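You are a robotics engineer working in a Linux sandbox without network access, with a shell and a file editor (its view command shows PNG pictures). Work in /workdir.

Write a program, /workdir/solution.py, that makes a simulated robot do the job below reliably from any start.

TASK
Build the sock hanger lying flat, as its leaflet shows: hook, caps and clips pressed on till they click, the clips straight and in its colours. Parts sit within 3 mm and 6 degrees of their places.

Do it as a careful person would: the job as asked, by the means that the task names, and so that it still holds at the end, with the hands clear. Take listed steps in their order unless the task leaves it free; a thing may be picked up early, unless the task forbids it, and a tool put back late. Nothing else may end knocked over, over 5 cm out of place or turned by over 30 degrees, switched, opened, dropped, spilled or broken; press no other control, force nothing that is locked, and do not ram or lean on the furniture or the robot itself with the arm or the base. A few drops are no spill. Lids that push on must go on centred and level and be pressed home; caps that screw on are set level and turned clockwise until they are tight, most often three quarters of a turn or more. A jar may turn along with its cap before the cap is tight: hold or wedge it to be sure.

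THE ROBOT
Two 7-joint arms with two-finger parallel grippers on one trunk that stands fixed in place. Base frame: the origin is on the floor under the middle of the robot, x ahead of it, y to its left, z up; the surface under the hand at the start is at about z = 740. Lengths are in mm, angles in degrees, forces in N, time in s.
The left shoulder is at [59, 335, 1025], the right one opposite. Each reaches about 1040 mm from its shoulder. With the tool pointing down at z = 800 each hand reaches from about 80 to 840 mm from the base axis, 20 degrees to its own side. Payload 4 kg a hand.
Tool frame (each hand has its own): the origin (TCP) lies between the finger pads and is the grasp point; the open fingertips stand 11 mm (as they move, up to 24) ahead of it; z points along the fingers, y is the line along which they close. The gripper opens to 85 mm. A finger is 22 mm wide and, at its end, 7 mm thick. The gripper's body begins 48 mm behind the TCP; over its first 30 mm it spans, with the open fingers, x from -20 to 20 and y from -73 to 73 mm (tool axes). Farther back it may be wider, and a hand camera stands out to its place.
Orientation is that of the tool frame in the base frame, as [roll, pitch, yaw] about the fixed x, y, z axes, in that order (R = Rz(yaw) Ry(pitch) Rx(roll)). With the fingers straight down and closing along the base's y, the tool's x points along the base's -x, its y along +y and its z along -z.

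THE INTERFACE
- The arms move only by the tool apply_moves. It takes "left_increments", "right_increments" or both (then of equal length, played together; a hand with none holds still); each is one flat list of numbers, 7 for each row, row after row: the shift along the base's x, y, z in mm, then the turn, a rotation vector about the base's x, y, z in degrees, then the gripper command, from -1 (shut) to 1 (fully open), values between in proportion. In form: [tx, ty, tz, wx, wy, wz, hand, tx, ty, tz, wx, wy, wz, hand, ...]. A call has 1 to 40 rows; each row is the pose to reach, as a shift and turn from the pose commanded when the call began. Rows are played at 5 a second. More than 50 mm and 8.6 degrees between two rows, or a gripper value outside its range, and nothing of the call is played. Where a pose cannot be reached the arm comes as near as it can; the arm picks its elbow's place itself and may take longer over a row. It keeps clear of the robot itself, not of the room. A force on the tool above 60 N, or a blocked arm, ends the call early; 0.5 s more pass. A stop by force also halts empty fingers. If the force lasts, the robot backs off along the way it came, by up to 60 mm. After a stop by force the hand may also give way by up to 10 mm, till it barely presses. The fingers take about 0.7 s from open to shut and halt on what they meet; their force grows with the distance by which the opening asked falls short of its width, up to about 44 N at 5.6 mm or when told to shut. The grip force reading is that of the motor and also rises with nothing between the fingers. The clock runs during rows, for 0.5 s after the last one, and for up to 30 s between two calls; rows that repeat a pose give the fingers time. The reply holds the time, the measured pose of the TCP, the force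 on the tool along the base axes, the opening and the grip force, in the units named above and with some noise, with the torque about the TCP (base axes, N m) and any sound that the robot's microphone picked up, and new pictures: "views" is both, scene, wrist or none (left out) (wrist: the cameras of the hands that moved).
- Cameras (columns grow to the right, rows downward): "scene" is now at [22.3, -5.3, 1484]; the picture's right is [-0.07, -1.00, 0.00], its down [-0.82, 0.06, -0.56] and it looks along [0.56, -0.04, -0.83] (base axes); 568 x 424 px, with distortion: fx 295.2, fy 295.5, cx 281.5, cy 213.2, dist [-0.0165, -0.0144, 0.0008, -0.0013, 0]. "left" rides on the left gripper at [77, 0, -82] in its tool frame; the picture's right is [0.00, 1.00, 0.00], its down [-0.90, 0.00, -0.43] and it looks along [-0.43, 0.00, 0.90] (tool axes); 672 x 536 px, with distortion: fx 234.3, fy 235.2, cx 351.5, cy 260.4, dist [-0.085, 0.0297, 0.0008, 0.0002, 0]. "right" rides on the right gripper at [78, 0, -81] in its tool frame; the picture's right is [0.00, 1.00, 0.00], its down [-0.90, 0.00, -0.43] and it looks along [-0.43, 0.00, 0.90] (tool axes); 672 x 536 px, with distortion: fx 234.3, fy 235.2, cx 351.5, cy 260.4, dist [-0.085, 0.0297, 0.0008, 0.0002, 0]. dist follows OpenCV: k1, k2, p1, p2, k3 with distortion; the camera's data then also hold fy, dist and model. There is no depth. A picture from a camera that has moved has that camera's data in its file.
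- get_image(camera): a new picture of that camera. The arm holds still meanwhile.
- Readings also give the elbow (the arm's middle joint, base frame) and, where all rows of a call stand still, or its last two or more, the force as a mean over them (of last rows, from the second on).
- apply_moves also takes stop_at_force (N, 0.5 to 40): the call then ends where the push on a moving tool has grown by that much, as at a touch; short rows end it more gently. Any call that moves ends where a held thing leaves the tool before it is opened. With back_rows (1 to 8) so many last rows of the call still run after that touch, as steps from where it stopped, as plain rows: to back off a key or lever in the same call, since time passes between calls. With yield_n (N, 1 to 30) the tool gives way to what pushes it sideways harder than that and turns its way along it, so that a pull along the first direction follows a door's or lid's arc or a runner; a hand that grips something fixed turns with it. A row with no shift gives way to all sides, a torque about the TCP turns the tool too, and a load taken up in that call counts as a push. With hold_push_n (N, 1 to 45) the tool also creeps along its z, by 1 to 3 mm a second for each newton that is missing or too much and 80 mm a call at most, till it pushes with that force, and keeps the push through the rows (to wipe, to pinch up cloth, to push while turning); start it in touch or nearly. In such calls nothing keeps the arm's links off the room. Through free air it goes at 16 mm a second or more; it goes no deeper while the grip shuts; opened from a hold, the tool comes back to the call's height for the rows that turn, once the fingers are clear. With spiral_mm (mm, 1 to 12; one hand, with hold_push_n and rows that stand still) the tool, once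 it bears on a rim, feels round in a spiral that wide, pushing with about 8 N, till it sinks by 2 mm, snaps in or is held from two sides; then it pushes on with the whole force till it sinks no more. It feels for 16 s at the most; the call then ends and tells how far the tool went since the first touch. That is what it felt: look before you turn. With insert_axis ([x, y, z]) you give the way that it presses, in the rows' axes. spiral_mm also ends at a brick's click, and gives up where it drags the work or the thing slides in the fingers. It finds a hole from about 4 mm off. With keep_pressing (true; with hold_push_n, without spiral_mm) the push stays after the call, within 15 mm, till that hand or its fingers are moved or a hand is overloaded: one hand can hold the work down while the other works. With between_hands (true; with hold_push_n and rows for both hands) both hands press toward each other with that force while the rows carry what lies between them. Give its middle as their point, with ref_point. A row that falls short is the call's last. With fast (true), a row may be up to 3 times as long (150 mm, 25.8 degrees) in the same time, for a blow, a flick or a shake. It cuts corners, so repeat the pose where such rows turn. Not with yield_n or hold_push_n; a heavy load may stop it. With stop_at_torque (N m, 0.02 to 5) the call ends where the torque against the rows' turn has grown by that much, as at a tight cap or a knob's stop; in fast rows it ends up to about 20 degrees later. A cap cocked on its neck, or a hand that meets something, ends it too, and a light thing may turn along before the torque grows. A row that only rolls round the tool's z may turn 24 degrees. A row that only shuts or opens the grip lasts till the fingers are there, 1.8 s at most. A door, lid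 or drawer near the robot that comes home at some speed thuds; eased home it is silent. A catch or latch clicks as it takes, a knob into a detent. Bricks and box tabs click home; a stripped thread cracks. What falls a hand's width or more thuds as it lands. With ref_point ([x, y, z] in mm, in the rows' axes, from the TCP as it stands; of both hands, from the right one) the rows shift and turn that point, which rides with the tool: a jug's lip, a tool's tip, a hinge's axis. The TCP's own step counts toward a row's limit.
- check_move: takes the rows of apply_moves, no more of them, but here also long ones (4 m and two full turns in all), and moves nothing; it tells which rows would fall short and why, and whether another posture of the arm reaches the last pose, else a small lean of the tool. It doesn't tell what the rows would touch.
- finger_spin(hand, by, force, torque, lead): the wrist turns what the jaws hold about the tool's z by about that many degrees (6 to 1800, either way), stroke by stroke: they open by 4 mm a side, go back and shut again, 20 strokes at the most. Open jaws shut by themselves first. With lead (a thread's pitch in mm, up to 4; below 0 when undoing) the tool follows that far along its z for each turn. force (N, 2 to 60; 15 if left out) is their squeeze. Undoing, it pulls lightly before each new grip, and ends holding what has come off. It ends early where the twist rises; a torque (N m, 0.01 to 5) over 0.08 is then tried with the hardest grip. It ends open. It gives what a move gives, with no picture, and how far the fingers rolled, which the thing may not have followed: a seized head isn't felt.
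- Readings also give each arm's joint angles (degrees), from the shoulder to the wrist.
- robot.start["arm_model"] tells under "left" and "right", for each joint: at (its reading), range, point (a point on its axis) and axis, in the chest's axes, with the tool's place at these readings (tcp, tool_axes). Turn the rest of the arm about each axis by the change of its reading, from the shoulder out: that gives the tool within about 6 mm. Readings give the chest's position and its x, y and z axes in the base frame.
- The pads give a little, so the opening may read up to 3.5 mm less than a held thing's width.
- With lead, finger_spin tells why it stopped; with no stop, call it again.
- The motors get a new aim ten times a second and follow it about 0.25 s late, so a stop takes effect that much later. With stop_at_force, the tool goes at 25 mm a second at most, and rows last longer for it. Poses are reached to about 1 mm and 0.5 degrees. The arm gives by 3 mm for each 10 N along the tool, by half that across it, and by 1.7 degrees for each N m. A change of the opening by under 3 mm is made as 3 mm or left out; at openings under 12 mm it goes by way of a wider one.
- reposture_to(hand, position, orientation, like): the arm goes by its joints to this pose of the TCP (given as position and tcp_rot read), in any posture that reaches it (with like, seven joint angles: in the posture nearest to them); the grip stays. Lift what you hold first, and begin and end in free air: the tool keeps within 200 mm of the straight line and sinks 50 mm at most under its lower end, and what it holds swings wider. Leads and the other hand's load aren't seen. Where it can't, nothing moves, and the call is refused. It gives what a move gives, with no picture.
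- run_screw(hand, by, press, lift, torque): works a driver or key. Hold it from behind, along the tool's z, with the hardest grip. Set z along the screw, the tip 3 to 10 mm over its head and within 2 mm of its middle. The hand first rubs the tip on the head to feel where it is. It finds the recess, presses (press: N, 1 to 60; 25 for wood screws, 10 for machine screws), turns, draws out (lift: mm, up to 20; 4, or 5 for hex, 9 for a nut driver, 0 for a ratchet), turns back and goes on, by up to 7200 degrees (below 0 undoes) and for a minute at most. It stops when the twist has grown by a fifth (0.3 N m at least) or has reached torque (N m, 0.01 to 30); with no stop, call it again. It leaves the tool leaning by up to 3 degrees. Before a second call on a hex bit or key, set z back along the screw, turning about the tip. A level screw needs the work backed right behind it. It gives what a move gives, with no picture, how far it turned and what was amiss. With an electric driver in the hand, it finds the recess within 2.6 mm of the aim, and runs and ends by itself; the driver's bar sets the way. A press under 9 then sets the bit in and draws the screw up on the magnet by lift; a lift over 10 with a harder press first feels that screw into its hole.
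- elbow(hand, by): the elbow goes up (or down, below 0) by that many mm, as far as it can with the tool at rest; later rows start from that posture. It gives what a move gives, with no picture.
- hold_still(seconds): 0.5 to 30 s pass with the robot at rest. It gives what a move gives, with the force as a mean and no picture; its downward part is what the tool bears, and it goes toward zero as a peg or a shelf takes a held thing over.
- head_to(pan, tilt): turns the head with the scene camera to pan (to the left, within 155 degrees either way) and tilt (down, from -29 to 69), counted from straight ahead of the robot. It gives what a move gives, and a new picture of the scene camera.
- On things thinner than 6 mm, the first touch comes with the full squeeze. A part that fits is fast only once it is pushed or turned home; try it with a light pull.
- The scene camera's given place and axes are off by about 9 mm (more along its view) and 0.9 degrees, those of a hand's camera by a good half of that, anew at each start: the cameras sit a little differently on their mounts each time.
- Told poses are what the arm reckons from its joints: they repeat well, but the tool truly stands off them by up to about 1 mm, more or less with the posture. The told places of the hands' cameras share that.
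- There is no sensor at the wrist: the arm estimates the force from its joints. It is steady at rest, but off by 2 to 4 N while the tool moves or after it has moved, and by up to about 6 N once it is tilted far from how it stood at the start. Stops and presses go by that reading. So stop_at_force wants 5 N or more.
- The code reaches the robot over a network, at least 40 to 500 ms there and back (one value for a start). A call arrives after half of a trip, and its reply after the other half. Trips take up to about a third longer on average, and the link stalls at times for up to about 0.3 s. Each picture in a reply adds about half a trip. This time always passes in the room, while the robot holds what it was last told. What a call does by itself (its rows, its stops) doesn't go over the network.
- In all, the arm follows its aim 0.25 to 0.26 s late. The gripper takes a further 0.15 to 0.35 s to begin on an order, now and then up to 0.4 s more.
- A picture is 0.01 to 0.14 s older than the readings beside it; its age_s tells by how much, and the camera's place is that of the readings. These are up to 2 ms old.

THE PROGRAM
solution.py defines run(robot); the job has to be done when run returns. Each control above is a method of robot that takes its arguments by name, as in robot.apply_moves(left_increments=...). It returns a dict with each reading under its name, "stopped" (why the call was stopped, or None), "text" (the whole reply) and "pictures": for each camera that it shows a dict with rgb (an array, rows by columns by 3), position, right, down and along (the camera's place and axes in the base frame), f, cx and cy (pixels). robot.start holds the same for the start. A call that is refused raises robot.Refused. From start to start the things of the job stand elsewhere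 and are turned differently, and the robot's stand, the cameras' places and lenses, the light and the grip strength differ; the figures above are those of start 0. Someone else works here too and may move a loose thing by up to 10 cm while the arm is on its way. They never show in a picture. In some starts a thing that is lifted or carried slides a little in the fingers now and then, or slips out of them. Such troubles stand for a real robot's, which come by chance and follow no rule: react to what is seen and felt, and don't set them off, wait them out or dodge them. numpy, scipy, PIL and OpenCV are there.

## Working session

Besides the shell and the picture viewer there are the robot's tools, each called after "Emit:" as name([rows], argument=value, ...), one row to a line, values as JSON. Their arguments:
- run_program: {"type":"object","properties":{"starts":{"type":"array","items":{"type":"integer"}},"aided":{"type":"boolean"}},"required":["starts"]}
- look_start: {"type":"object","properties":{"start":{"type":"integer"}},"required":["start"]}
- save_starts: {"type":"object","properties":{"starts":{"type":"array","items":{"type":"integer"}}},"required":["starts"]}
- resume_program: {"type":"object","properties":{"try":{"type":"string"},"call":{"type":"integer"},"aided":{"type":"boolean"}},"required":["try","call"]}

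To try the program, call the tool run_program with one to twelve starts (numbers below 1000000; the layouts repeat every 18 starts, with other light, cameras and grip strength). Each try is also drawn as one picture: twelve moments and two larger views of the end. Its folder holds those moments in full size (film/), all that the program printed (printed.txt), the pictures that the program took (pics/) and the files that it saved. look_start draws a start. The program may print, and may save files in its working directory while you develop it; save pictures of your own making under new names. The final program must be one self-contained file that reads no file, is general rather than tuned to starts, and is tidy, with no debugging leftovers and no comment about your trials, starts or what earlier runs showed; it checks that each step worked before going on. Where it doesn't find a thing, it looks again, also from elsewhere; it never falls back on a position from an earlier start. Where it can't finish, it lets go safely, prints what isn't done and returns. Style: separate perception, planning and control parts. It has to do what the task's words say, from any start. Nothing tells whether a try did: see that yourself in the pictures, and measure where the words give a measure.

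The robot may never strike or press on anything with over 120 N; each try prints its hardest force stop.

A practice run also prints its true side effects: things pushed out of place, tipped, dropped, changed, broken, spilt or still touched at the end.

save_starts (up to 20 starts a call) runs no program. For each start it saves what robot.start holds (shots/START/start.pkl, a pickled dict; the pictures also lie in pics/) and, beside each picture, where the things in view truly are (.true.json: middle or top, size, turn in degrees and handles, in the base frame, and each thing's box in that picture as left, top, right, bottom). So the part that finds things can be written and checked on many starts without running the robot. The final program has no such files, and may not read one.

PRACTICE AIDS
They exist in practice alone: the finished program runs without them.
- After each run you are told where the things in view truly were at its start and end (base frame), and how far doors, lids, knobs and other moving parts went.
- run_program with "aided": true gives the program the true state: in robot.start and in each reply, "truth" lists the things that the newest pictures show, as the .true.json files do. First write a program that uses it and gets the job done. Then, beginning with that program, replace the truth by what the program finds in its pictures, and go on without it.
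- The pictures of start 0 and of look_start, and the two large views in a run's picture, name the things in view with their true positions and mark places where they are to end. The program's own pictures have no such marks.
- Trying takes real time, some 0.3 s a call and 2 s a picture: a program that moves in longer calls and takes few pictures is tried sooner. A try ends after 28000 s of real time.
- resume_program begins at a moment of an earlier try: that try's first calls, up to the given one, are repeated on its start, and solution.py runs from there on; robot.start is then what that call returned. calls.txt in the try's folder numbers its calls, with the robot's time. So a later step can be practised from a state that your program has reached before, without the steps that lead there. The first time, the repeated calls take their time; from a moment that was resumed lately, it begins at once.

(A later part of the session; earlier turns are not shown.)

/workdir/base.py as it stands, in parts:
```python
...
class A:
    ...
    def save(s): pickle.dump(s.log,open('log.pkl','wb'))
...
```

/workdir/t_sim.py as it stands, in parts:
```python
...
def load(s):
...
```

```bash
cd /workdir && cat src/64_handler.py src/70_job.py
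```

```text
# ======================================================================================
# Control: handling the parts
# ======================================================================================

PIN_DEPTH = 8.0  # how far a part goes down its pin


class Handler:
    """Picks parts up, lays them down, mounts and straightens them with the working arm."""

    def __init__(self, arms, scene):
        self.arms, self.scene = arms, scene

    @property
    def arm(self):
        return self.arms.working

    def rise(self):
        self.arm.move(self.arm.raised(self.arm.pose, self.scene.level), row_shift=15)

    def check_load(self, view):
        """Sees how the held part really lies in the fingers. Returns whether that is plain."""
        arm = self.arm
        part = find_held(view, arm.held)
        if part.score > 0.45:
            arm.grasp.grip = inverse(arm.pose) @ part.pose
        return part.score > 0.45

    def grip(self, grasp):
        """Comes down round a part and shuts the fingers on it."""
        arm, part, above = self.arm, grasp.part, shift(z=24 + grasp.sink) @ grasp.tool
        arm.opening = grasp.opening
        arm.go(arm.raised(above, self.scene.level), above, then=[grasp.tool])
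        if part.failures < 2 and not is_still_there(arm.look(), part):
            raise Trouble(f'the {part.name} has moved')
        short = arm.lower(shift(z=grasp.sink) @ grasp.tool, 4)
        if short > 2:  # the force reading errs in motion, so a touch counts only if it comes again
            arm.move(shift(z=4) @ arm.pose)
            short = arm.lower(shift(z=grasp.sink) @ grasp.tool, 2)
        if short < 2 and grasp.sink > 0.5:
            arm.set_opening(grasp.width + SNUG_GAP)
            short = arm.lower(grasp.tool, 2) / 2
        if short > 2:
            raise Trouble(f'the fingers met something at the {part.name}')
        arm.set_opening(0)
        if not grasp.holds(arm.width) or arm.width > grasp.opening - 2:
            raise Trouble(f'the fingers missed the {part.name}')

    def pick(self, grasp):
        arm, scene, part = self.arm, self.scene, grasp.part
        part.misses, part.tried = part.misses + 1, (*part.tried, grasp.tool)
        self.grip(grasp)
        missed_by = inverse(grasp.tool) @ arm.pose
        grasp.grip = shift(0, missed_by[1, 3], 0) @ inverse(missed_by) @ grasp.grip
        if part.kind not in FACES and scene.relief(scene.built()).crowds(part):
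            self.ease_off_work(grasp)
        arm.grasp = grasp
        scene.take(part)
        arm.move(shift(z=8) @ arm.pose, arm.raised(arm.pose, scene.level), row_shift=20)

    def ease_off_work(self, grasp):
        """Lifts a part that lies by the hanger a little, and puts it back if the hanger comes along."""
        arm, scene, part, start = self.arm, self.scene, grasp.part, self.arm.pose
        arm.move(shift(z=20) @ start, row_shift=5)
        if scene.work_lies_still(arm.look(), replace(part, pose=arm.pose @ grasp.grip)):
            return
        arm.lower(start, 3)
        self.let_go()
        if part.slot:  # it was pressed home, though not heard
            scene.fill(part.slot, part)
        raise Trouble(f'the {part.name} is caught on the hanger')

    def nudge(self, plan):
        """Slides a part along under the shut fingertips."""
        arm, part, above = self.arm, plan.part, shift(z=14) @ plan.tool
        part.nudges, part.misses, self.scene.fresh = part.nudges + 1, 0, []
        arm.opening = 0
        arm.go(arm.raised(above, self.scene.level), above, then=[plan.tool])
        if arm.lower(shift(z=-12) @ plan.tool, 2) > 1:
            arm.play(arm.rows([arm.pose, shift(*plan.stroke) @ arm.pose], 4), hold_push_n=TOUCH_FORCE)
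            part.pose = shift(*plan.stroke) @ part.pose
        self.rise()

    def move_work(self, plan):
        """Lifts the hanger off whatever lies within it, and sets it down elsewhere."""
        arm, scene, lift = self.arm, self.scene, shift(z=REMOVAL_HEIGHT)
        start, goal = plan.grasp.tool, plan.motion @ plan.grasp.tool
        arm.go(lift @ start, then=[start, lift @ start, lift @ goal, goal])
        self.grip(plan.grasp)
        arm.move(lift @ start, lift @ goal, shift(z=20) @ goal, row_shift=12)
        arm.lower(goal, 3)
        for rail in scene.rails:
            rail.pose = plan.motion @ rail.pose
        for part in scene.loose:
            part.misses = part.nudges = part.failures = 0
        self.let_go()

    def let_go(self, gap=RELEASE_GAP):
        """Opens the fingers a little, and draws them back and up; one that lies under the part slides out level."""
        arm = self.arm
        arm.set_opening(arm.width + gap)
        arm.grasp = None
        backward = -arm.pose[:3, 2]
        if lies_sideways(arm.pose):
            goals = [shift(z=2.5) @ arm.pose, shift(*26 * backward[:2], 4) @ arm.pose]
        else:
            goals = [shift(*22 * backward if backward[2] < 0.85 else 14 * UP) @ arm.pose]
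        arm.move(*goals, arm.raised(goals[-1], self.scene.level), row_shift=15)

    def lay_down(self, target):
        """Carries the held part to a pose on the board and lets it go there."""
        arm, scene, grasp = self.arm, self.scene, self.arm.grasp
        part, handling, tool = grasp.part, grasp.handling, target @ inverse(grasp.grip)
        over, landed = arm.raised(tool, scene.level), handling.landing(part.kind, target, scene.level)
        if over[2, 3] > arm.pose[2, 3] + 12:
            arm.try_going(at_height(arm.pose, over[2, 3]))
        arm.go(over, then=[tool])
        view = arm.look()
        self.check_load(view)
        part.pose = arm.held.pose
        scene.observe(view, apply(landed, MIDDLES[part.kind]), 100, arm.held)
        if scene.obstacles(part).space(apply(landed, CLOUDS[part.kind])).min() < 3:
            raise Trouble(f'something lies where the {part.name} was to go')
        tool = let_go_at(grasp, target, scene.level) @ inverse(grasp.grip)
        arm.move(shift(z=22) @ tool)
        arm.lower(shift(z=-5 * lies_sideways(tool)) @ tool, 4)
        part.pose, part.rest = handling.landing(part.kind, arm.held.pose, scene.level), handling.rest
        part.doubted = False
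        scene.loose.append(part)
        scene.fresh, scene.passed_on = [], part
        self.let_go(handling.gap)

    def thread(self, start, goal, tries):
        """Lowers an eye from just above its pin to well down it. Returns whether it went on."""
        arm, search = self.arm, PinSearch()
        for _ in range(tries):
            offset = shift(*search.next_offset())
            arm.settle(offset @ start)
            if arm.lower(offset @ goal, 1.5) < 0.62 * (start[2, 3] - goal[2, 3] - 3):
                return True
            search.missed(place_of(arm.pose) - place_of(start))
            arm.move(shift(z=start[2, 3] - arm.pose[2, 3] + 1) @ arm.pose)
        return False

    def thread_link(self, slot, tries):
        """Tilts the link onto the bar's pin first, then draws the bar along till the frame's pin fits too."""
        arm, scene = self.arm, self.scene
        seat, tool = scene.place(slot), inverse(arm.grasp.grip)
        pin = apply(scene.bar.pose, [0, slot.seat[1, 3], END_PIN_TOP])
        tilted = turn(z=heading(seat)) @ turn(y=-5) @ shift(RAIL_SPACING / 2)
        start, goal = (shift(*pin + height * UP) @ tilted @ tool for height in (3, -5.5))
        arm.move(shift(z=6) @ start, row_shift=20)
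        if not self.thread(start, goal, tries):
            return False
        pin = apply(seat, [-RAIL_SPACING / 2, 0, pin[2] - seat[2, 3] - 5.5])
        if not self.thread(shift(*pin) @ tilted @ tool, shift(z=0.5) @ seat @ tool, 2 * tries):
            return False
        arm.lower(at_height(arm.pose, (seat @ tool)[2, 3]), 1.5)
        return True

    def bring_onto_pin(self, slot):
        """Holds the part beside its pin, sees where both are, and threads it."""
        arm, scene, intended = self.arm, self.scene, self.arm.grasp.grip
        rails = [scene.frame, scene.bar] if slot.kind == 'link' else [scene.rail(slot.base)]
        for tries in (3, 5, 8):
            hover = hover_pose(slot, scene.place(slot)) @ inverse(arm.grasp.grip)
            arm.go(arm.raised(hover, scene.level), hover, then=[scene.place(slot) @ inverse(arm.grasp.grip)])
            view = arm.look()
            if not self.check_load(view) or slope(inverse(intended) @ arm.grasp.grip) > MOST_SAG[slot.kind]:
                raise Trouble(f'the part for {slot.name} is held badly')
            if min([scene.track(view, rail, arm.held) for rail in rails]) < 0.5:
                raise Trouble('the work has moved')
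            seat = scene.place(slot) @ inverse(arm.grasp.grip)
            lowest = shift(z=4 if slot.kind == 'hook' else 0) @ seat
            if headroom(scene.obstacles(None), lowest, hand_points(arm.width, arm.width + RELEASE_GAP, -1)) < 0:
                raise Trouble(f'the fingers have no room at {slot.name}')
            if slot.kind == 'link':
                done = self.thread_link(slot, tries)
            else:
                arm.move(at_height(seat, hover[2, 3]), row_shift=20)
                done = self.thread(shift(z=PIN_DEPTH + 3) @ seat, seat, tries)
            if done:
                return
            self.rise()
        raise Trouble(f"the pin for {slot.name} wasn't found")

    def look_at_seat(self, slot):
        """A picture of the part under the hand, and how that lies in its place: None if it isn't seen there."""
        self.arm.set_opening(FULL_OPENING)
        view = self.arm.look()
        if self.scene.track(view, self.scene.rail(slot.base)) < 0.5:
            raise Trouble('the work has moved')
        return view, self.scene.seat_error(view, slot)

    def hover_over(self, slot, holds):
        """Brings either hand over a part. Returns the first of the holds that it can take from there."""
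        scene = self.scene
        relief = scene.relief([part for part in scene.others(None) if part.slot is not slot])
        for hold, arm in itertools.product(holds, self.arms):
            tool, straight = scene.swung(slot) @ hold.tool, scene.place(slot) @ hold.tool
            if headroom(relief, tool, hand_points(hold.opening, hold.opening, 1)) > 0 and arm.reach.allows(tool, 30):
                if self.arms.use(arm.side).try_going(arm.raised(tool, scene.level), then=[tool, straight]):
                    return hold
        raise Trouble(f'neither hand gets at {slot.name}')

    def press_with_fingertips(self, slot):
        """Presses a part that sits on its pin with the shut fingertips. It swivels only till then."""
        while True:
            hold = self.hover_over(slot, pressing_holds(slot.kind))
            error = self.look_at_seat(slot)[1]
            if error is None or np.hypot(*error[:2, 3]) > 3:
                raise Trouble(f"the part for {slot.name} isn't on its pin")
            if slot.kind == 'cap' or abs(slot.askew) < STRAIGHT[slot.kind] or slot.turns >= MOST_TURNS:
                break
            self.straighten(slot)
        arm, place = self.arm, self.scene.swung(slot)
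        arm.clicked = False
        arm.set_opening(0)
        arm.settle(shift(z=12) @ place @ hold.tool)
        if arm.lower(shift(z=-3) @ place @ hold.tool, 1.5) < 7:
            arm.press(apply(place, hold.point))

    def straighten(self, slot):
        """Grips a part that sits on its pin as it lies, and turns it straight."""
        scene, slot.turns = self.scene, slot.turns + 1
        hold = self.hover_over(slot, squaring_holds(slot.kind))
        self.look_at_seat(slot)
        arm, tool = self.arm, scene.swung(slot) @ hold.tool
        arm.set_opening(hold.opening)
        arm.settle(shift(z=18) @ tool)
        if arm.lower(tool, 3) > 2:
            raise Trouble(f'the fingers met something at {slot.name}')
        arm.set_opening(0)
        arm.move(at_height(scene.place(slot) @ hold.tool, arm.pose[2, 3]), row_shift=3)
        slot.askew = 0.0
        if slot.kind == 'link':
            scene.bar.pose = scene.place(scene.slot_of('bar'))
        self.let_go()

    def press_home(self, part):
        """Presses a part that sits on its pin till it clicks, and checks it."""
        slot, part.presses = part.slot, part.presses + 1
        self.press_with_fingertips(slot)
        if not self.arm.clicked:
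            raise Trouble(f"{slot.name} didn't click")
        self.scene.fill(slot, part)
        self.rise()
        self.look_at_seat(slot)

    def mount(self, slot):
        """Brings the held part onto its pin, presses it home and checks it."""
        arm, scene, part = self.arm, self.scene, self.arm.grasp.part
        arm.clicked = False
        self.bring_onto_pin(slot)
        if slot.kind in ('cap', 'clip'):
            arm.lower(at_height(arm.pose, (scene.place(slot) @ inverse(arm.grasp.grip))[2, 3] - 2), 1.5)
            arm.press((place_of(scene.place(slot)) + place_of(arm.pose)) / 2)
        part.pose, part.slot, slot.askew = scene.place(slot), slot, 0.0
        scene.loose.append(part)
        if arm.clicked:
            scene.fill(slot, part)
        self.let_go()
        if slot.kind == 'link':
            view, error = self.look_at_seat(slot)
            if not scene.lies_on_pins(view, slot, error):
                raise Trouble(f"{slot.name} doesn't lie on its pins")
            scene.fill(slot, part)
        elif slot.filled:
            self.look_at_seat(slot)
        else:
            self.press_home(part)

    def free_hand(self):
        """After trouble: lifts the hand clear, and finds out whether it still holds its part."""
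        arm, scene = self.arm, self.scene
        if arm.grasp:
            arm.set_opening(0)
        if arm.grasp and not arm.grasp.holds(arm.width):
            scene.loose += [scene.frame] * (arm.grasp.part is scene.frame)
            arm.grasp = None
        if not arm.grasp and arm.opening == 0 and arm.width > 2:
            arm.set_opening(arm.width + RELEASE_GAP)
        with suppress(Trouble):
            self.rise()

    def set_down(self):
        """Lowers whatever is held till it touches, and lets it go."""
        arm = self.arm
        if arm.grasp:
            underside = apply(arm.held.pose, HULLS[arm.held.kind])[:, 2].min()
            arm.lower(shift(z=self.scene.level - BOARD_THICKNESS - underside) @ arm.pose, 4)
            self.let_go()


# ======================================================================================
# Control: the job
# ======================================================================================

MOST_TROUBLES, MOST_STEPS, MOST_INSPECTIONS = 25, 250, 6
BUILDING_SLACK = 4.0  # till the hanger is complete, its links may lie so many times more askew


class Builder:
    """Looks, plans and acts, one part at a time, till the hanger is built."""

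    def __init__(self, robot, arms, scout):
        self.refusal, self.arms, self.scout, self.scene = robot.Refused, arms, scout, scout.scene
        self.planner = Planner(self.scene, {arm.side: arm.reach for arm in arms})
        self.handler = Handler(arms, self.scene)
        self.part = None  # the one being dealt with
        self.errors, self.inspections = None, 0  # how the parts of the built hanger lay when last seen

    def search(self, slots):
        names = {f'{slot.colour} {slot.kind}' for slot in slots}
        known = [part for part in self.scene.loose if part.name in names]
        for part in known:
            part.failures, part.misses = part.failures + 1, 0
        if not self.scout.search([part.middle for part in known],
                                 lambda: self.planner.next_plan(slots, self.arms.working.side)):
            raise Trouble(f'no {" or ".join(sorted(names))} can be found and taken')

    def advance(self, slots):
        """Takes one step toward filling the slots."""
        scene, planner = self.scene, self.planner
        for part in scene.loose:
            if part.kind == slots[0].kind and part.kind in FACES and planner.in_place(part):
                self.part = part
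                return scene.fill(slots[0], part) if part in scene.fresh else self.scout.look_at(part, part.yaw + 90)
        plan = planner.next_plan(slots, self.arms.working.side)
        if plan is None:
            return self.search(slots)
        if isinstance(plan, Removal):
            return self.move_work()
        link = planner.link_to_turn(BUILDING_SLACK)
        if link and isinstance(plan, Plan) and plan.slot:
            return self.square(link)
        self.part = plan.part
        if plan.side != self.arms.working.side or self.part not in scene.fresh:
            self.arms.use(plan.side)
            return self.scout.look_at(self.part, heading(plan.tool @ DOWN))
        if isinstance(plan, Nudge):
            return self.handler.nudge(plan)
        self.handler.pick(plan.grasp)
        return self.handler.mount(plan.slot) if plan.slot else self.handler.lay_down(plan.target)

    def move_work(self):
        """Takes the hanger to its new site, if a fresh look shows that to be clear."""
        self.scout.review()
        self.scout.review_site(self.planner.site)
        plan = self.planner.make_room(both_sides(self.arms.working.side))
        if isinstance(plan, Removal):
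            self.planner.site = None
            self.arms.use(plan.side)
            self.handler.move_work(plan)
            self.scout.review()

    def square(self, link):
        self.handler.straighten(link)
        self.scout.review()

    def touch_up(self):
        """Inspects the built hanger and squares it if need be. Returns whether nothing more is to be done."""
        self.errors = self.scout.inspect()
        link = self.planner.link_to_turn(1 + 0.25 * self.inspections)
        self.inspections += 1
        if link is None or self.inspections >= MOST_INSPECTIONS:
            return True
        self.square(link)
        return False

    def recover(self, attempt):
        """After trouble: lays down what is held, and looks again at all that may have changed."""
        scene, arm = self.scene, self.arms.working
        below = np.r_[arm.pose[:2, 3], scene.level]
        self.handler.free_hand()
        if attempt > 1:
            arm.go_upright(arm.reach.neutral)
        if attempt > 3:
            self.handler.set_down()
        if arm.grasp:
            self.handler.lay_down(self.planner.resting_place(arm.grasp, arm.side))
        self.scout.review()
        self.arms.use(arm.side)
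        self.scout.look_around(below, 230, 170)
        scene.fresh = []

    def step(self):
        """Does the next thing. Returns whether the job is finished."""
        self.part = self.planner.part_to_press()
        if self.part:
            self.handler.press_home(self.part)
            return False
        for rail in self.planner.strayed_rails():
            self.scene.loosen(rail)
        slots = self.scene.next_slots()
        if not slots:
            return self.touch_up()
        self.advance(slots)
        return False

    def build(self):
        troubles, in_a_row = 0, 0
        for _ in range(MOST_STEPS):
            try:
                if in_a_row:
                    self.recover(in_a_row)
                    in_a_row = 0
                if self.step():
                    return
            except (Trouble, self.refusal) as trouble:
                troubles, in_a_row = troubles + 1, in_a_row + 1
                print(f'Trouble: {trouble}')
                if troubles > MOST_TROUBLES:
                    raise Trouble('too much went wrong') from trouble
                if self.part:
                    self.part.failures += 1
                    self.part.doubted = bool(self.arms.working.grasp) or self.part.failures > 1
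                    self.part = None
        raise Trouble('the job makes no headway')

    def undone(self):
        if self.scene.next_slots():
            return [slot.name for slot in self.scene.slots if not slot.filled]
        if self.errors is None:
            return ['the final check']
        return [f'the straight seat of {slot.name}' for slot, error in self.errors.items() if not sits_well(error)]


def run(robot):
    arms = Arms(robot)
    scout = Scout(arms)
    try:
        scout.explore()
    except (Trouble, robot.Refused) as trouble:
        print(f'Stopped: {trouble}\nNot done: the whole hanger')
        return
    builder = Builder(robot, arms, scout)
    for stage in (builder.build, builder.handler.set_down, builder.handler.free_hand, arms.park):
        try:
            stage()
        except (Trouble, robot.Refused) as trouble:
            print(f'Stopped: {trouble}')
    undone = builder.undone()
    print('Not done: ' + ', '.join(undone) if undone else 'The sock hanger is built.')
```

```bash
cd /workdir && cat src/60_arm.py; cat wrap/dev_wrap.py; cat rs.py; cat wrap/resume.py; cat dev.py; cat sheet.py
```

```text
# ======================================================================================
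# Control: one arm
# ======================================================================================

PRESS_FORCES, TOUCH_FORCE, LET_UP_FORCE = (32, 45), 8, 2


class Arm:
    """Moves one arm, and keeps track of what it reads and holds."""

    def __init__(self, robot, side):
        self.robot, self.side, self.camera = robot, side, Camera()
        self.kinematics = Kinematics(robot.start, side)
        self.reach = Reach(self.kinematics, side)
        self.clicked, self.grasp = False, None
        self.read(robot.start)
        self.aim, self.opening = self.pose, FULL_OPENING

    def read(self, reply):
        self.pose = shift(*reply[self.side + '_position'])
        self.pose[:3, :3] = Rotation.from_euler('xyz', reply[self.side + '_tcp_rot'], degrees=True).as_matrix()
        self.joints = np.array(reply[self.side + '_joint angles'], float)
        self.width = reply[self.side + '_width']
        self.clicked |= any(sound in str(reply.get('heard')) for sound in ('snap', 'click'))

    @property
    def held(self):
        """The part in the fingers, where it is now."""
        return self.grasp and replace(self.grasp.part, pose=self.pose @ self.grasp.grip)

    def look(self):
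        return View(self.robot.get_image(camera=self.side)['pictures'][self.side], self.camera, self.pose, self.width)

    def play(self, poses, **options):
        """Plays poses as rows. Returns why the arm stopped early, or None."""
        grip = float(np.clip(2 * self.opening / FULL_OPENING - 1, -1, 1))
        stopped = None
        while poses and not stopped:
            rows = []
            for pose in poses[:40]:
                twist = rotation_vector(pose @ inverse(self.aim))
                if rows and np.linalg.norm(twist) > 165:
                    break
                rows.append([*(pose[:3, 3] - self.aim[:3, 3]), *twist, grip])
            reply = self.robot.apply_moves(**{self.side + '_increments': np.ravel(rows).tolist()}, **options)
            self.read(reply)
            self.aim, poses = poses[len(rows) - 1], poses[len(rows):]
            stopped = reply['stopped'] or ('out of reach' if 'out of reach' in reply['text'] else None)
        # The next rows count from here, which makes up for the arm's steady lag but not for its scatter.
        self.aim = self.pose if stopped or 'hold_push_n' in options else halfway(self.aim, self.pose)
        return stopped

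    def rows(self, goals, row_shift=ROW_SHIFT):
        """Poses through the goals; the arm dwells at each, so that it cuts no corner."""
        poses, joints = [self.aim], self.joints
        for goal in goals:
            leg = self.kinematics.path(joints, poses[-1], goal, row_shift)
            poses += leg + [goal] * (1 if goal is goals[-1] else 2)
            for pose in leg if goal is not goals[-1] else ():
                followed = self.kinematics.follow(joints, pose)
                joints = joints if followed is None else followed
        return poses[1:]

    def check(self, stopped):
        if self.grasp and not self.grasp.holds(self.width):
            raise Trouble(f'the {self.grasp.part.name} has slipped out of the fingers')
        if stopped:
            raise Trouble(f'the {self.side} arm was stopped: {stopped}')

    def move(self, *goals, row_shift=ROW_SHIFT):
        """Goes straight through the goals in free air."""
        self.check(self.play(self.rows(goals, row_shift)))

    def reposture(self, pose, joints):
        angles = Rotation.from_matrix(pose[:3, :3]).as_euler('xyz', degrees=True)
        self.read(self.robot.reposture_to(hand=self.side, position=pose[:3, 3].tolist(), orientation=angles.tolist(),
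                                          like=joints.tolist()))
        self.aim = self.pose

    def try_going(self, *goals, then=()):
        """Goes to the goals by a way that leaves the arm able to go on. Returns whether there is one."""
        load = apply(self.grasp.grip, HULLS[self.grasp.part.kind][::4]) if self.grasp else np.zeros((0, 3))
        route = self.reach.route(self.joints, list(goals), list(then), load)
        for posture, leg in route or ():
            if posture is not None:
                self.reposture(self.pose, posture)
            self.move(*leg)
        return route is not None

    def go(self, *goals, then=()):
        if not self.try_going(*goals, then=then):
            raise Trouble(f'the {self.side} arm finds no way')

    def go_upright(self, pose):
        """Goes to a high pose by way of the neutral one, and ends with the elbow at its highest."""
        if not self.try_going(self.reach.neutral):  # where no way has room to spare, the shortest has to do
            self.play(self.rows([self.reach.neutral], 15))
        self.reposture(pose, self.kinematics.with_elbow_up(self.reach.postures[0], pose))

    def raised(self, pose, level):
        """A pose, lifted till the hand and its load are clear of all that lies on the board."""
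        points = hand_points(0, FULL_OPENING)
        if self.grasp:
            points = np.vstack([points, apply(self.grasp.grip, HULLS[self.grasp.part.kind])])
        return shift(z=max(0.0, level + CARRY_HEIGHT - apply(pose, points)[:, 2].min())) @ pose

    def set_opening(self, opening):
        self.opening = opening
        self.play([self.aim])

    def settle(self, goal):
        """Goes to a near pose, and once more from a little higher if it wasn't reached closely."""
        self.move(goal, row_shift=12)
        if distance(self.pose, goal) > 0.6:
            self.move(shift(z=4) @ goal, goal)

    def lower(self, goal, row_shift):
        """Goes toward a goal till something is touched. Returns how far above the goal the hand stays."""
        stopped = self.play(self.rows([goal], row_shift), stop_at_force=TOUCH_FORCE)
        self.check(None if stopped and 'force' in stopped else stopped)
        return self.pose[2, 3] - goal[2, 3]

    def press(self, point):
        """Pushes straight down at a point that the hand is touching, harder till it clicks, and lets up.

        The arm bends aside under the load, so it is led against that bend: else it would drag the work along.
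        Where it bends far, it counts as blocked at the end of a push and lets up by itself.
        """
        travel, twist = self.kinematics.give(self.joints, point - place_of(self.pose))
        axis, load = travel / np.linalg.norm(travel), TOUCH_FORCE / 2
        for force in (*PRESS_FORCES, LET_UP_FORCE):
            if force == load or self.clicked and force > load:
                continue
            rows = np.arange(max(8, (force - load) // 4)) + 1
            turns = np.outer(np.minimum(2 * rows / len(rows), 1), twist * (force - load) / -axis[2])
            poses = [turned_about(self.aim, place_of(self.aim), vector) for vector in turns]
            stopped = self.play(poses, hold_push_n=force, insert_axis=axis.tolist())
            if stopped and 'blocked' not in stopped:
                return
            load = LET_UP_FORCE if stopped else force


class Arms:
    """The two arms: one works while the other is parked."""

    def __init__(self, robot):
        self.both = {side: Arm(robot, side) for side in SIDES}
        self.working = self.both['right']

    def __iter__(self):
        """The working arm, then the other."""
        return iter(sorted(self.both.values(), key=lambda arm: arm is not self.working))

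    def set_room(self, **changes):
        for arm in self:
            arm.reach.set_room(**changes)

    def park(self):
        arm = self.working
        if distance(arm.pose, arm.reach.parking) > 5:
            arm.go_upright(arm.reach.parking)

    def use(self, side):
        if side != self.working.side:
            self.park()
            self.working = self.both[side]
        return self.working


# ---------------------------------------------------------------- development logging
import pickle, time, traceback, functools
np.set_printoptions(suppress=True, precision=2, linewidth=250)
LOG = open('log.txt', 'w')
DEV = dict(depth=0, calls=0, looks=[], t=0.0, cpu=time.process_time())
def P(*a): print('  ' * DEV['depth'] + ' '.join(str(x) for x in a), file=LOG, flush=True)
def ps(pose): return f'[{pose[0,3]:.1f} {pose[1,3]:.1f} {pose[2,3]:.1f} h{heading(pose):.1f} t{np.degrees(np.arccos(np.clip(pose[2,2],-1,1))):.1f}]'
def ts(pose):
    y = heading(pose @ DOWN); r = rotation_vector(turn(z=-y) @ pose @ DOWN)
    return f'[{pose[0,3]:.1f} {pose[1,3]:.1f} {pose[2,3]:.1f} y{y:.1f} p{-r[1]:.1f} r{r[0]:.1f}]'
def show(x):
    if isinstance(x, Part): return f'{x.name} r{x.rest} {ps(x.pose)} s{x.score:.2f}' + (f' on<{x.slot.name}>' if x.slot else '')
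    if isinstance(x, Slot): return f'<{x.name}>'
    if isinstance(x, Grasp): return f'G({show(x.part)} tool{ts(x.tool)} w{x.width:.1f} o{x.opening:.1f})'
    if isinstance(x, Plan): return f'Plan({x.side} {show(x.grasp)} -> {show(x.slot) if x.slot else ps(x.target)})'
    if isinstance(x, Nudge): return f'Nudge({x.side} {show(x.part)} tool{ts(x.tool)} {show(x.stroke)})'
    if isinstance(x, Removal): return f'Removal({x.side} {show(x.grasp)} by {ps(x.motion)})'
    if isinstance(x, View): return f'view{getattr(x, "number", "")}'
    if isinstance(x, np.ndarray): return (ts(x) if x[2, 2] < -0.2 else ps(x)) if x.shape == (4, 4) else str(x)
    if isinstance(x, (list, tuple)): return '(' + ', '.join(show(y) for y in x[:12]) + ')'
    if isinstance(x, float): return f'{x:.2f}'
    return str(x)[:80]
def traced(owner, name, result=True, args=True):
    f = getattr(owner, name) if owner else globals()[name]
    @functools.wraps(f)
    def g(*a, **k):
        P(f'> {name}', *(show(x) for x in a[1 if owner else 0:] if args)); DEV['depth'] += 1; t0 = time.process_time()
        try: r = f(*a, **k)
        finally: DEV['depth'] -= 1
        if result and r is not None: P(f'< {name}', show(r), f'({time.process_time() - t0:.1f}s)')
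        return r
    setattr(owner, name, g) if owner else globals().__setitem__(name, g)
class Spy:
    def __init__(self, robot): self.r, self.start, self.Refused = robot, robot.start, robot.Refused
    def __getattr__(self, name):
        def call(**k):
            try: o = getattr(self.r, name)(**k)
            except self.Refused as x: P('REFUSED', name, x); raise
            DEV['calls'] += 1; DEV['t'] = o.get('t', DEV['t']); DEV['reply'] = o
            side = k.get('hand') or k.get('camera') or ('left' if 'left_increments' in k else 'right')
            if name != 'get_image':
                pose = shift(*o[side + '_position']); pose[:3, :3] = Rotation.from_euler('xyz', o[side + '_tcp_rot'], degrees=True).as_matrix()
                n = len(k.get(side + '_increments', ())) // 7
                P(f'#{DEV["calls"]} {DEV["t"]:.0f}s {side[0]} {name if not n else n}', ts(pose), 'F', np.array(o.get(side + '_mean force', o[side + '_contact_force'])).round(0), f'w{o[side + "_width"]}',
                  'J', np.round(o[side + '_joint angles'][:3]).astype(int), 'E', round(o[side + '_elbow'][1]), {a: b for a, b in k.items() if a in ('stop_at_force', 'hold_push_n')} or '', 'STOP ' + str(o['stopped'])[-50:] if o.get('stopped') else '', 'HEARD ' + str(o['heard']) if o.get('heard') else '')
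            return o
        return call
_look = Arm.look
def look(self):
    v = _look(self); v.number = DEV['calls'] + 1; b = DEV.get('builder'); sc = b and b.scene
    parts = lambda l: [(p.kind, p.colour, p.pose.copy(), p.rest) for p in l]
    DEV['looks'].append(dict(n=v.number, side=self.side, tool=v.tool, width=v.width, mount=self.camera.mount, cast=self.camera.cast, calibrated=self.camera.calibrated,
        held=self.grasp and parts([self.held])[0], truth=DEV['reply'].get('truth'),
        scene=sc and dict(board=sc.board, rim=sc.rim, leaflet=sc.leaflet, frame=sc.frame.pose, bar=sc.bar and sc.bar.pose, loose=parts(sc.loose), slots=[(s.colour, s.filled) for s in sc.slots])))
    P(f'#{DEV["calls"]} picture {v.number:03d}_{self.side}')
    return v
Arm.look = look
_observe = Scene.observe
def observe(self, view, focus, radius, held=None):
    t0 = time.process_time(); before = {id(p): (p, p.pose) for p in self.loose}; _observe(self, view, focus, radius, held)
    P(f'observe {show(view)} {np.array(focus)} {radius:.0f} ({time.process_time() - t0:.1f}s)')
    for p in self.loose:
        if id(p) not in before: P('   new', show(p))
        elif p in self.fresh: P('   fresh', show(p), 'moved', (p.pose - before[id(p)][1])[:3, 3])
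    for p, _ in before.values():
        if p not in self.loose: P('   gone', show(p))
Scene.observe = observe
_track = Scene.track
def track(self, view, rail, held=None):
    b = rail.pose; f = _track(self, view, rail, held); P('track', rail.kind, f'{f:.2f}', ps(rail.pose), 'moved', ps(inverse(b) @ rail.pose)); return f
Scene.track = track
_there = is_still_there
def is_still_there(view, part):
    r = _there(view, part); P('THERE', r, show(part), show(view)); DEV['looks'][-1]['there'] = (part.kind, part.colour, part.pose.copy(), part.rest); return r
_held = find_held
def find_held(view, part):
    r = _held(view, part); d = inverse(part.pose) @ r.pose; P('held', show(r), 'moved', d[:3, 3], rotation_vector(d)); return r
for _o, _names in ((Scout, 'find_workplace survey read_leaflet look_at review search'), (Builder, 'recover'),
                   (Handler, 'pick ease_off_work nudge move_work lay_down thread thread_link press_home press_with_fingertips mount straighten set_down')):
    for _n in _names.split(): traced(_o, _n)
traced(Planner, 'next_plan', args=False); traced(Scene, 'fill'); traced(Scene, 'loosen'); traced(Arm, 'press'); traced(None, 'calibrate', args=False)
_seat = Scene.seat_error
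def seat_error(self, view, slot):
    r = _seat(self, view, slot); P('seat', slot.name, None if r is None else ps(r)); return r
Scene.seat_error = seat_error
_inspect = Scout.inspect
def inspect(self):
    r = _inspect(self); P('INSPECTED', '; '.join(f"{s.name[4:]} " + ('None' if e is None else f'{e[0,3]:.1f} {e[1,3]:.1f} h{heading(e):.1f}') for s, e in r.items())); return r
Scout.inspect = inspect
_init = Scout.__init__
def __init__(self, arms): DEV['builder'] = self; _init(self, arms)
Scout.__init__ = __init__
_Tinit = Trouble.__init__
def _t(self, *a): P('!! TROUBLE', *a); _Tinit(self, *a)
Trouble.__init__ = _t
_run = run
def run(robot):
    try: _run(Spy(robot))
    except Exception: P(traceback.format_exc()); print(traceback.format_exc()[-900:])
    finally:
        P('END', DEV['calls'], 'calls', DEV['t'], 's; cpu', round(time.process_time() - DEV['cpu']))
        pickle.dump(dict(looks=DEV['looks'], start={k: v for k, v in robot.start.items() if k != 'pictures'}), open('looks.pkl', 'wb'))
"""rs.py RUN CALL [extra] : solution.py that takes up the state of the last picture up to CALL"""
import sys,pickle,glob,base64,subprocess
d=sorted(glob.glob(f'runs/*{sys.argv[1]}*'))[-1]; call=int(sys.argv[2]); L=pickle.load(open(d+'/looks.pkl','rb'))
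looks=[l for l in L['looks'] if l['n']<=call+1]
state=dict(start={k:L['start'][k] for k in ('arm_model','chest position')},scene=looks[-1]['scene'],side=looks[-1]['side'],
  cams={s:[(l['mount'],l['cast']) for l in looks if l['side']==s][-1] for s in ('left','right')})
subprocess.run(['./build.sh','MOST_TROUBLES = 8; MOST_STEPS = 60'])
open('solution.py','a').write(f"STATE = pickle.loads(__import__('base64').b64decode({base64.b64encode(pickle.dumps(state))!r}))\n"+open('wrap/resume.py').read()+(open(sys.argv[3]).read() if len(sys.argv)>3 else ''))
_kin = Kinematics.__init__
Kinematics.__init__ = lambda self, start, side: _kin(self, STATE['start'], side)
def explore(self):
    S = STATE['scene']; sc = self.scene = Scene(S['board'], S['rim'], S['frame']); sc.leaflet = S['leaflet']
    sc.loose = [sc.frame if q[0] == 'frame' else Part(*q) for q in S['loose']]
    cs = [c for c, _ in S['slots']]; sc.steps = building_steps(cs[-12:-6], cs[-6:])
    for s, (c, fl) in zip(sc.slots, S['slots']): s.filled = fl
    if S['bar'] is not None: sc.bar = Part('bar', 'teal', S['bar'])
    self.arms.set_room(middle=sc.board[1, 3], half_width=TABLE_WIDTH / 2 - 10, leaflet=sc.leaflet, leaflet_width=LEAFLET_WIDTH + 20)
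    for arm, other in itertools.permutations(self.arms):
        arm.reach.set_room(other_hand=place_of(other.reach.parking) + [30, 0, 0])
        arm.camera.mount, arm.camera.cast = STATE['cams'][arm.side]; arm.camera.calibrated = True
    self.arms.working = self.arms.both[STATE['side']]
Scout.explore = explore
import pickle,glob,time,sys
for _f in sorted(glob.glob('/workdir/src/*.py')): exec(compile(open(_f).read(),_f,'exec'))
np.set_printoptions(suppress=True,precision=2,linewidth=200)
def data(s): return pickle.load(open(f'/workdir/data/{s}.pkl','rb'))
def save(n,im): cv2.imwrite('/workdir/v/'+n,np.ascontiguousarray(im[...,::-1]))
def grid(ims,n):
    h=max(i.shape[0] for i in ims); w=max(i.shape[1] for i in ims)
    ims=[np.pad(i,((0,h-i.shape[0]),(0,w-i.shape[1]),(0,0))) for i in ims]; ims+=[ims[0]*0]*(-len(ims)%n)
    return np.vstack([np.hstack(ims[i:i+n]) for i in range(0,len(ims),n)])
def label(im,t,y=14): return cv2.putText(np.ascontiguousarray(im),str(t),(2,y),0,.45,(0,255,0),1)
def nominal(D):
    F=np.array([t for t in D['things'] if 'frame' in t['name']][0]['centre'])
    fx,y0=515+50*round((F[0]-515)/50),-15+50*round((F[1]+15)/50)
    if abs(F[0]-548)<2: fx=615
    return fx-65,y0
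def true_pose(t):
    k=t['name'].split()[-1]; c=(np.min(HULLS[k],0)+np.max(HULLS[k],0))/2
    return shift(*t['centre'])@turn(z=t['yaw']+90)@shift(*-c)
def cast_of(D,side):
    bx,y0=nominal(D); X,Y=np.meshgrid(np.arange(-150,150,5)+bx,np.arange(-420,420,5)+y0); B=np.stack([X,Y,X*0+749],-1)
    p=[p for p in D['pics'] if p['side']==side and p['tag']=='cal'][1]; v=View(p,Camera(),p['tool'],p['width']); uv=v.pixels(B)
    l=sample(v.logs,uv)[sample(v.clear,uv)>0]; return np.median(l-l[:,1:2],0)-WOOD_TINT
def overlay(v,shape,pose,im=None,z=1,col=(0,255,0),colour=None):
    if im is None: im=cv2.resize(v.rgb,None,fx=z,fy=z,interpolation=cv2.INTER_CUBIC)
    px,n,_=v.outline(shape,inverse(v.pose)@pose)
    for q in (px+.5)*z-.5:
        x,y=np.round(q).astype(int)
        if 0<=x<im.shape[1] and 0<=y<im.shape[0]: im[y,x]=col
    return im
CAL=pickle.load(open('/workdir/data/cal.pkl','rb'))
def views_of(s,D=None):
    D=D or data(s); cams={side:Camera(CAL[s,side][0],CAL[s,side][1],True) for side in SIDES}; out=[]
    for p in D['pics']:
        v=View(p,cams[p['side']],p['tool'],p['width']); v.tag=p['tag'] if isinstance(p['tag'],str) else 'part'; v.side=p['side']; v.truth=p['truth']
        v.target=None if isinstance(p['tag'],str) else p['tag'][1]; out.append(v)
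    return D,out
def crop(v,X,r,z,im=None):
    c=v.pixels(np.array(X,float)); im=cv2.resize(v.rgb,None,fx=z,fy=z,interpolation=cv2.INTER_CUBIC) if im is None else im
    return cv2.getRectSubPix(im,(2*r*z,2*r*z),tuple((c+.5)*z))
LAY=pickle.load(open('/workdir/data/lay.pkl','rb'))
def hidden_of(s,v): return grown(v.mask(SHAPES['frame'],CAL[s,v.side][2])|v.mask(LEAFLET_STAND,LAY[s][2]),6)
import json
from PIL import Image
def run_dir(r): return sorted(glob.glob(f'/workdir/runs/*{r}*'))[-1]
_L={}
def looks(r):
    d=run_dir(r)
    if d not in _L: _L[d]=pickle.load(open(d+'/looks.pkl','rb'))
    return _L[d]['looks']
def relook(r,n):
    """view, scene, held as they were when picture n was taken"""
    d=run_dir(r); L=[l for l in looks(r) if l['n']==n][0]
    fs=sorted((f for f in glob.glob(d+'/pics/*.png') if not f.split('/')[-1].startswith('000')),key=lambda f:int(f.split('/')[-1].split('_')[0]))
    f=fs[len(fs)-len(looks(r))+[l['n'] for l in looks(r)].index(n)][:-4]; p=json.load(open(f+'.json')); p['rgb']=np.array(Image.open(f+'.png').convert('RGB'))
    v=View(p,Camera(L['mount'],L['cast'],L['calibrated']),L['tool'],L['width']); v.truth=L['truth']; v.number=n; S=L['scene']; sc=None
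    if S:
        sc=Scene(S['board'],S['rim'],S['frame']); sc.leaflet=S['leaflet']
        sc.loose=[sc.frame if q[0]=='frame' else Part(*q) for q in S['loose']]
        if S['slots']:
            cs=[c for c,_ in S['slots']]; sc.steps=building_steps(cs[-12:-6],cs[-6:])
            for s,(c,fl) in zip(sc.slots,S['slots']): s.filled=fl
        if S['bar'] is not None: sc.bar=Part('bar','teal',S['bar'])
    return v,sc,L['held'] and Part(*L['held'])
def draw_scene(v,sc,held=None,z=2):
    im=cv2.resize(v.rgb,None,fx=z,fy=z,interpolation=cv2.INTER_CUBIC)
    for p in sc.built(): overlay(v,SHAPES[p.kind],p.pose,im,z,(0,255,0))
    for p in sc.loose: overlay(v,SHAPES[p.kind],p.pose,im,z,(255,0,255))
    if held: overlay(v,SHAPES[held.kind],held.pose,im,z,(255,255,255))
    return im
import sys,glob,json,numpy as np,cv2
from PIL import Image
d=sorted(glob.glob(f'runs/*{sys.argv[2]}*'))[-1]; ims=[]; sc=float(sys.argv[3]); k=int(2.6/sc)
for n in sys.argv[4:]:
    f=glob.glob(f'{d}/pics/{int(n):03d}_*.png')[0]; p=json.load(open(f[:-4]+'.json'))
    im=cv2.resize(np.array(Image.open(f).convert('RGB')),None,fx=sc,fy=sc,interpolation=cv2.INTER_AREA)
    ims.append(cv2.putText(im,f.split('/')[-1][:-4]+' '+str(np.round(p['position']).astype(int)),(3,15),0,.5,(0,255,0),1))
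ims+=[ims[0]*0]*(-len(ims)%k)
Image.fromarray(np.vstack([np.hstack(ims[i:i+k]) for i in range(0,len(ims),k)])).save('v/'+sys.argv[1])
```

```bash
cd /workdir && ls runs/079_start185 && cat runs/079_start185/printed.txt | head -20; ls runs/079_start185/pics | grep png | sed -n 30,80p | tr '\n' ' '; head -5 runs/079_start185/calls.txt | cut -c1-300; wc -l runs/079_start185/calls.txt; cat t_end.py
```

```text
calls.txt
film
film.png
pics
printed.txt
solution.py
Trouble: the red clip has moved
Stopped: the job makes no headway
Not done: the right link, the frame's left cap, the frame's right cap, the bar's left cap, the bar's right cap, the frame's clip 1, the frame's clip 2, the frame's clip 3, the frame's clip 4, the frame's clip 5, the frame's clip 6, the bar's clip 1, the bar's clip 2, the bar's clip 3, the bar's clip 4, the bar's clip 5, the bar's clip 6
093_right.png 096_right.png 1000_right.png 1002_right.png 1007_right.png 1014_right.png 1016_right.png 1021_right.png 1027_right.png 1029_right.png 102_right.png 1034_right.png 1040_right.png 1042_right.png 1047_right.png 1053_right.png 1055_right.png 1061_right.png 1067_right.png 1069_right.png 1074_right.png 1080_right.png 1082_right.png 1087_right.png 1093_right.png 1095_right.png 109_right.png 1100_right.png 1106_right.png 1108_right.png 1114_right.png 111_right.png 1120_right.png 1122_right.png 1127_right.png 1133_right.png 1135_right.png 1140_right.png 1146_right.png 1148_right.png 1153_right.png 1159_right.png 1161_right.png 1166_right.png 1173_right.png 1175_right.png 117_right.png 1180_right.png 1186_right.png 1188_right.png 1193_right.png 1 5.0 s apply_moves
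2 6.4 s apply_moves
3 9.2 s reposture_to
4 9.7 s get_image
5 15.0 s apply_moves
1678 runs/079_start185/calls.txt
import sys,glob,json,numpy as np,cv2
from PIL import Image
def ortho(f,c,half=(150,185),s=1.15,z=760):
    p=json.load(open(f[:-4]+'.json')); im=np.array(Image.open(f).convert('RGB'))
    X,Y=np.meshgrid(c[0]+half[0]-np.arange(int(2*half[0]*s))/s,c[1]+half[1]-np.arange(int(2*half[1]*s))/s,indexing='ij')
    R=np.array([p['right'],p['down'],p['along']]); L=(np.stack([X,Y,X*0+z],-1)-p['position'])@R.T
    K=np.array([[p['f'],0,p['cx']],[0,p.get('fy',p['f']),p['cy']],[0,0,1]])
    uv=cv2.projectPoints(L.reshape(-1,3),np.zeros(3),np.zeros(3),K,np.array(p['dist'],float))[0].reshape(*X.shape,2).astype(np.float32)
    return cv2.remap(im,uv[...,0],uv[...,1],cv2.INTER_CUBIC)
ims=[]
for d in sys.argv[2:]:
    fs=sorted(glob.glob(d+'/pics/*.png'),key=lambda f:int(f.split('/')[-1].split('_')[0]))
    P=[np.array(json.load(open(f[:-4]+'.json'))['position']) for f in fs[-2:]]
    c=(P[0]+P[1])/2+[100,0,0]
    a,b=ortho(fs[-2],c,(160,185)),ortho(fs[-1],c,(160,185)); w=a.shape[1]//2; a[:,w:]=b[:,w:]
    ims.append(cv2.putText(a,d.split('/')[-1],(3,15),0,.5,(0,0,0),1))
ims+=[ims[0]*0]*(-len(ims)%4)
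Image.fromarray(np.vstack([np.hstack(ims[i:i+4]) for i in range(0,len(ims),4)])).save('v/'+sys.argv[1])
```

View /workdir/v/b.png

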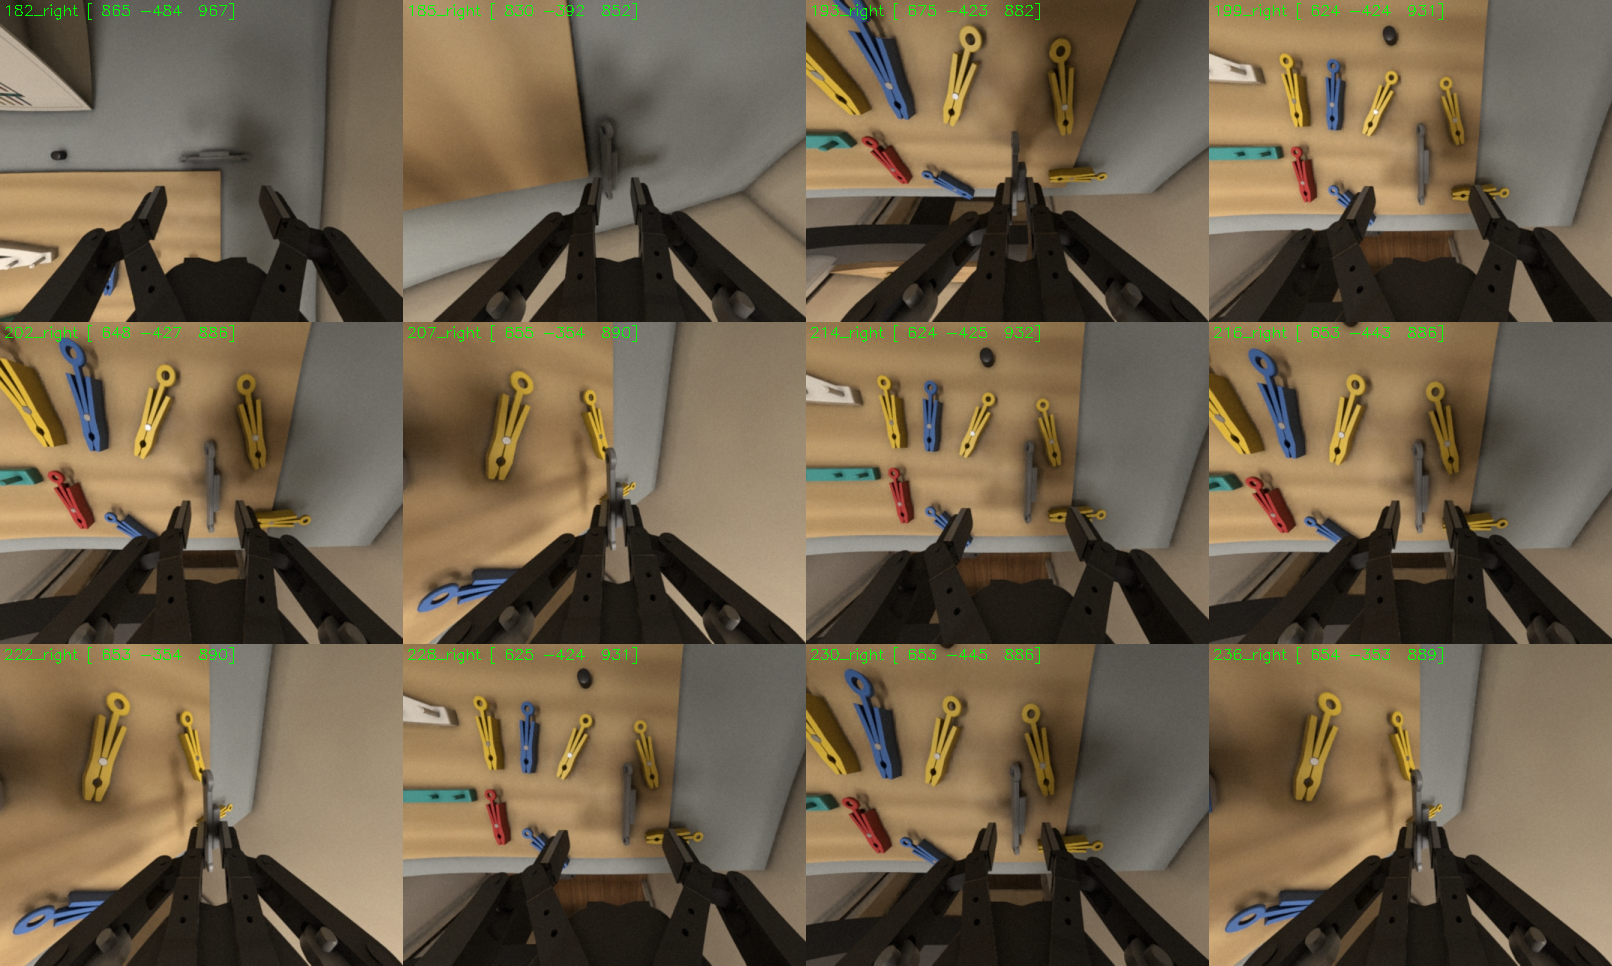

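```bash
cd /workdir && cat > t_zoom.py <<'EOF'
import sys,glob,json,numpy as np,cv2
from PIL import Image
# t_zoom.py OUT RUN cx cy r zoom pics...
d=sorted(glob.glob(f'runs/*{sys.argv[2]}*'))[-1]; cx,cy,r,z=map(int,sys.argv[3:7]); ims=[]
for n in sys.argv[7:]:
    f=glob.glob(f'{d}/pics/{int(n):03d}_*.png')[0]; p=json.load(open(f[:-4]+'.json'))
    im=np.array(Image.open(f).convert('RGB'))[cy-r:cy+r,cx-r:cx+r]
    im=np.uint8(255*(im/255.)**0.7)
    im=cv2.resize(im,None,fx=z,fy=z,interpolation=cv2.INTER_CUBIC)
    print(n,np.round(p['position']),np.round(p['right'],2),np.round(p['along'],2))
    ims.append(cv2.putText(im,f.split('/')[-1][:-4],(3,15),0,.5,(0,255,0),1))
k=max(1,1700//ims[0].shape[1]); ims+=[ims[0]*0]*(-len(ims)%k)
Image.fromarray(np.vstack([np.hstack(ims[i:i+k]) for i in range(0,len(ims),k)])).save('v/'+sys.argv[1])
EOF
python3 t_zoom.py a.png 079_start185 352 285 100 2 185 193 199 202 207 214 216 222; sed -n 175,215p runs/079_start185/calls.txt | tr '\n' ';'
```

```text
185 [ 830. -392.  852.] [0.97 0.03 0.26] [ 0.21 -0.66 -0.72]
193 [ 675. -423.  882.] [ 0.   -1.    0.01] [-0.66 -0.01 -0.75]
199 [ 624. -424.  931.] [-0.   -1.    0.01] [-0.23 -0.   -0.97]
202 [ 648. -427.  886.] [-0. -1. -0.] [-0.43  0.   -0.9 ]
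207 [ 655. -354.  890.] [-0.   -0.68  0.73] [-0.43 -0.66 -0.61]
214 [ 624. -425.  932.] [-0. -1.  0.] [-0.23 -0.   -0.97]
216 [ 653. -443.  886.] [-0.01 -1.   -0.  ] [-0.43  0.01 -0.9 ]
222 [ 653. -354.  890.] [-0.   -0.68  0.74] [-0.43 -0.66 -0.61]
175 358.8 s apply_moves;176 362.0 s apply_moves;177 364.4 s apply_moves;178 364.8 s get_image;179 368.4 s apply_moves;180 368.7 s get_image;181 371.1 s apply_moves;182 372.8 s apply_moves;183 374.8 s apply_moves;184 377.2 s apply_moves;185 377.6 s get_image;186 379.7 s apply_moves;187 382.1 s apply_moves;188 383.6 s apply_moves;189 386.8 s apply_moves;190 389.3 s apply_moves;191 389.8 s get_image;192 393.3 s apply_moves;193 393.7 s get_image;194 396.1 s apply_moves;195 397.9 s apply_moves;196 400.1 s apply_moves;197 402.6 s apply_moves;198 402.9 s get_image;199 405.2 s apply_moves;200 407.6 s apply_moves;201 409.1 s apply_moves;202 412.3 s apply_moves;203 414.8 s apply_moves;204 415.1 s get_image;205 418.8 s apply_moves;206 419.1 s get_image;207 421.6 s apply_moves;208 423.8 s apply_moves;209 425.9 s apply_moves;210 428.3 s apply_moves;211 428.7 s get_image;212 430.8 s apply_moves;213 433.1 s apply_moves;214 434.6 s apply_moves;215 437.9 s apply_moves;
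```

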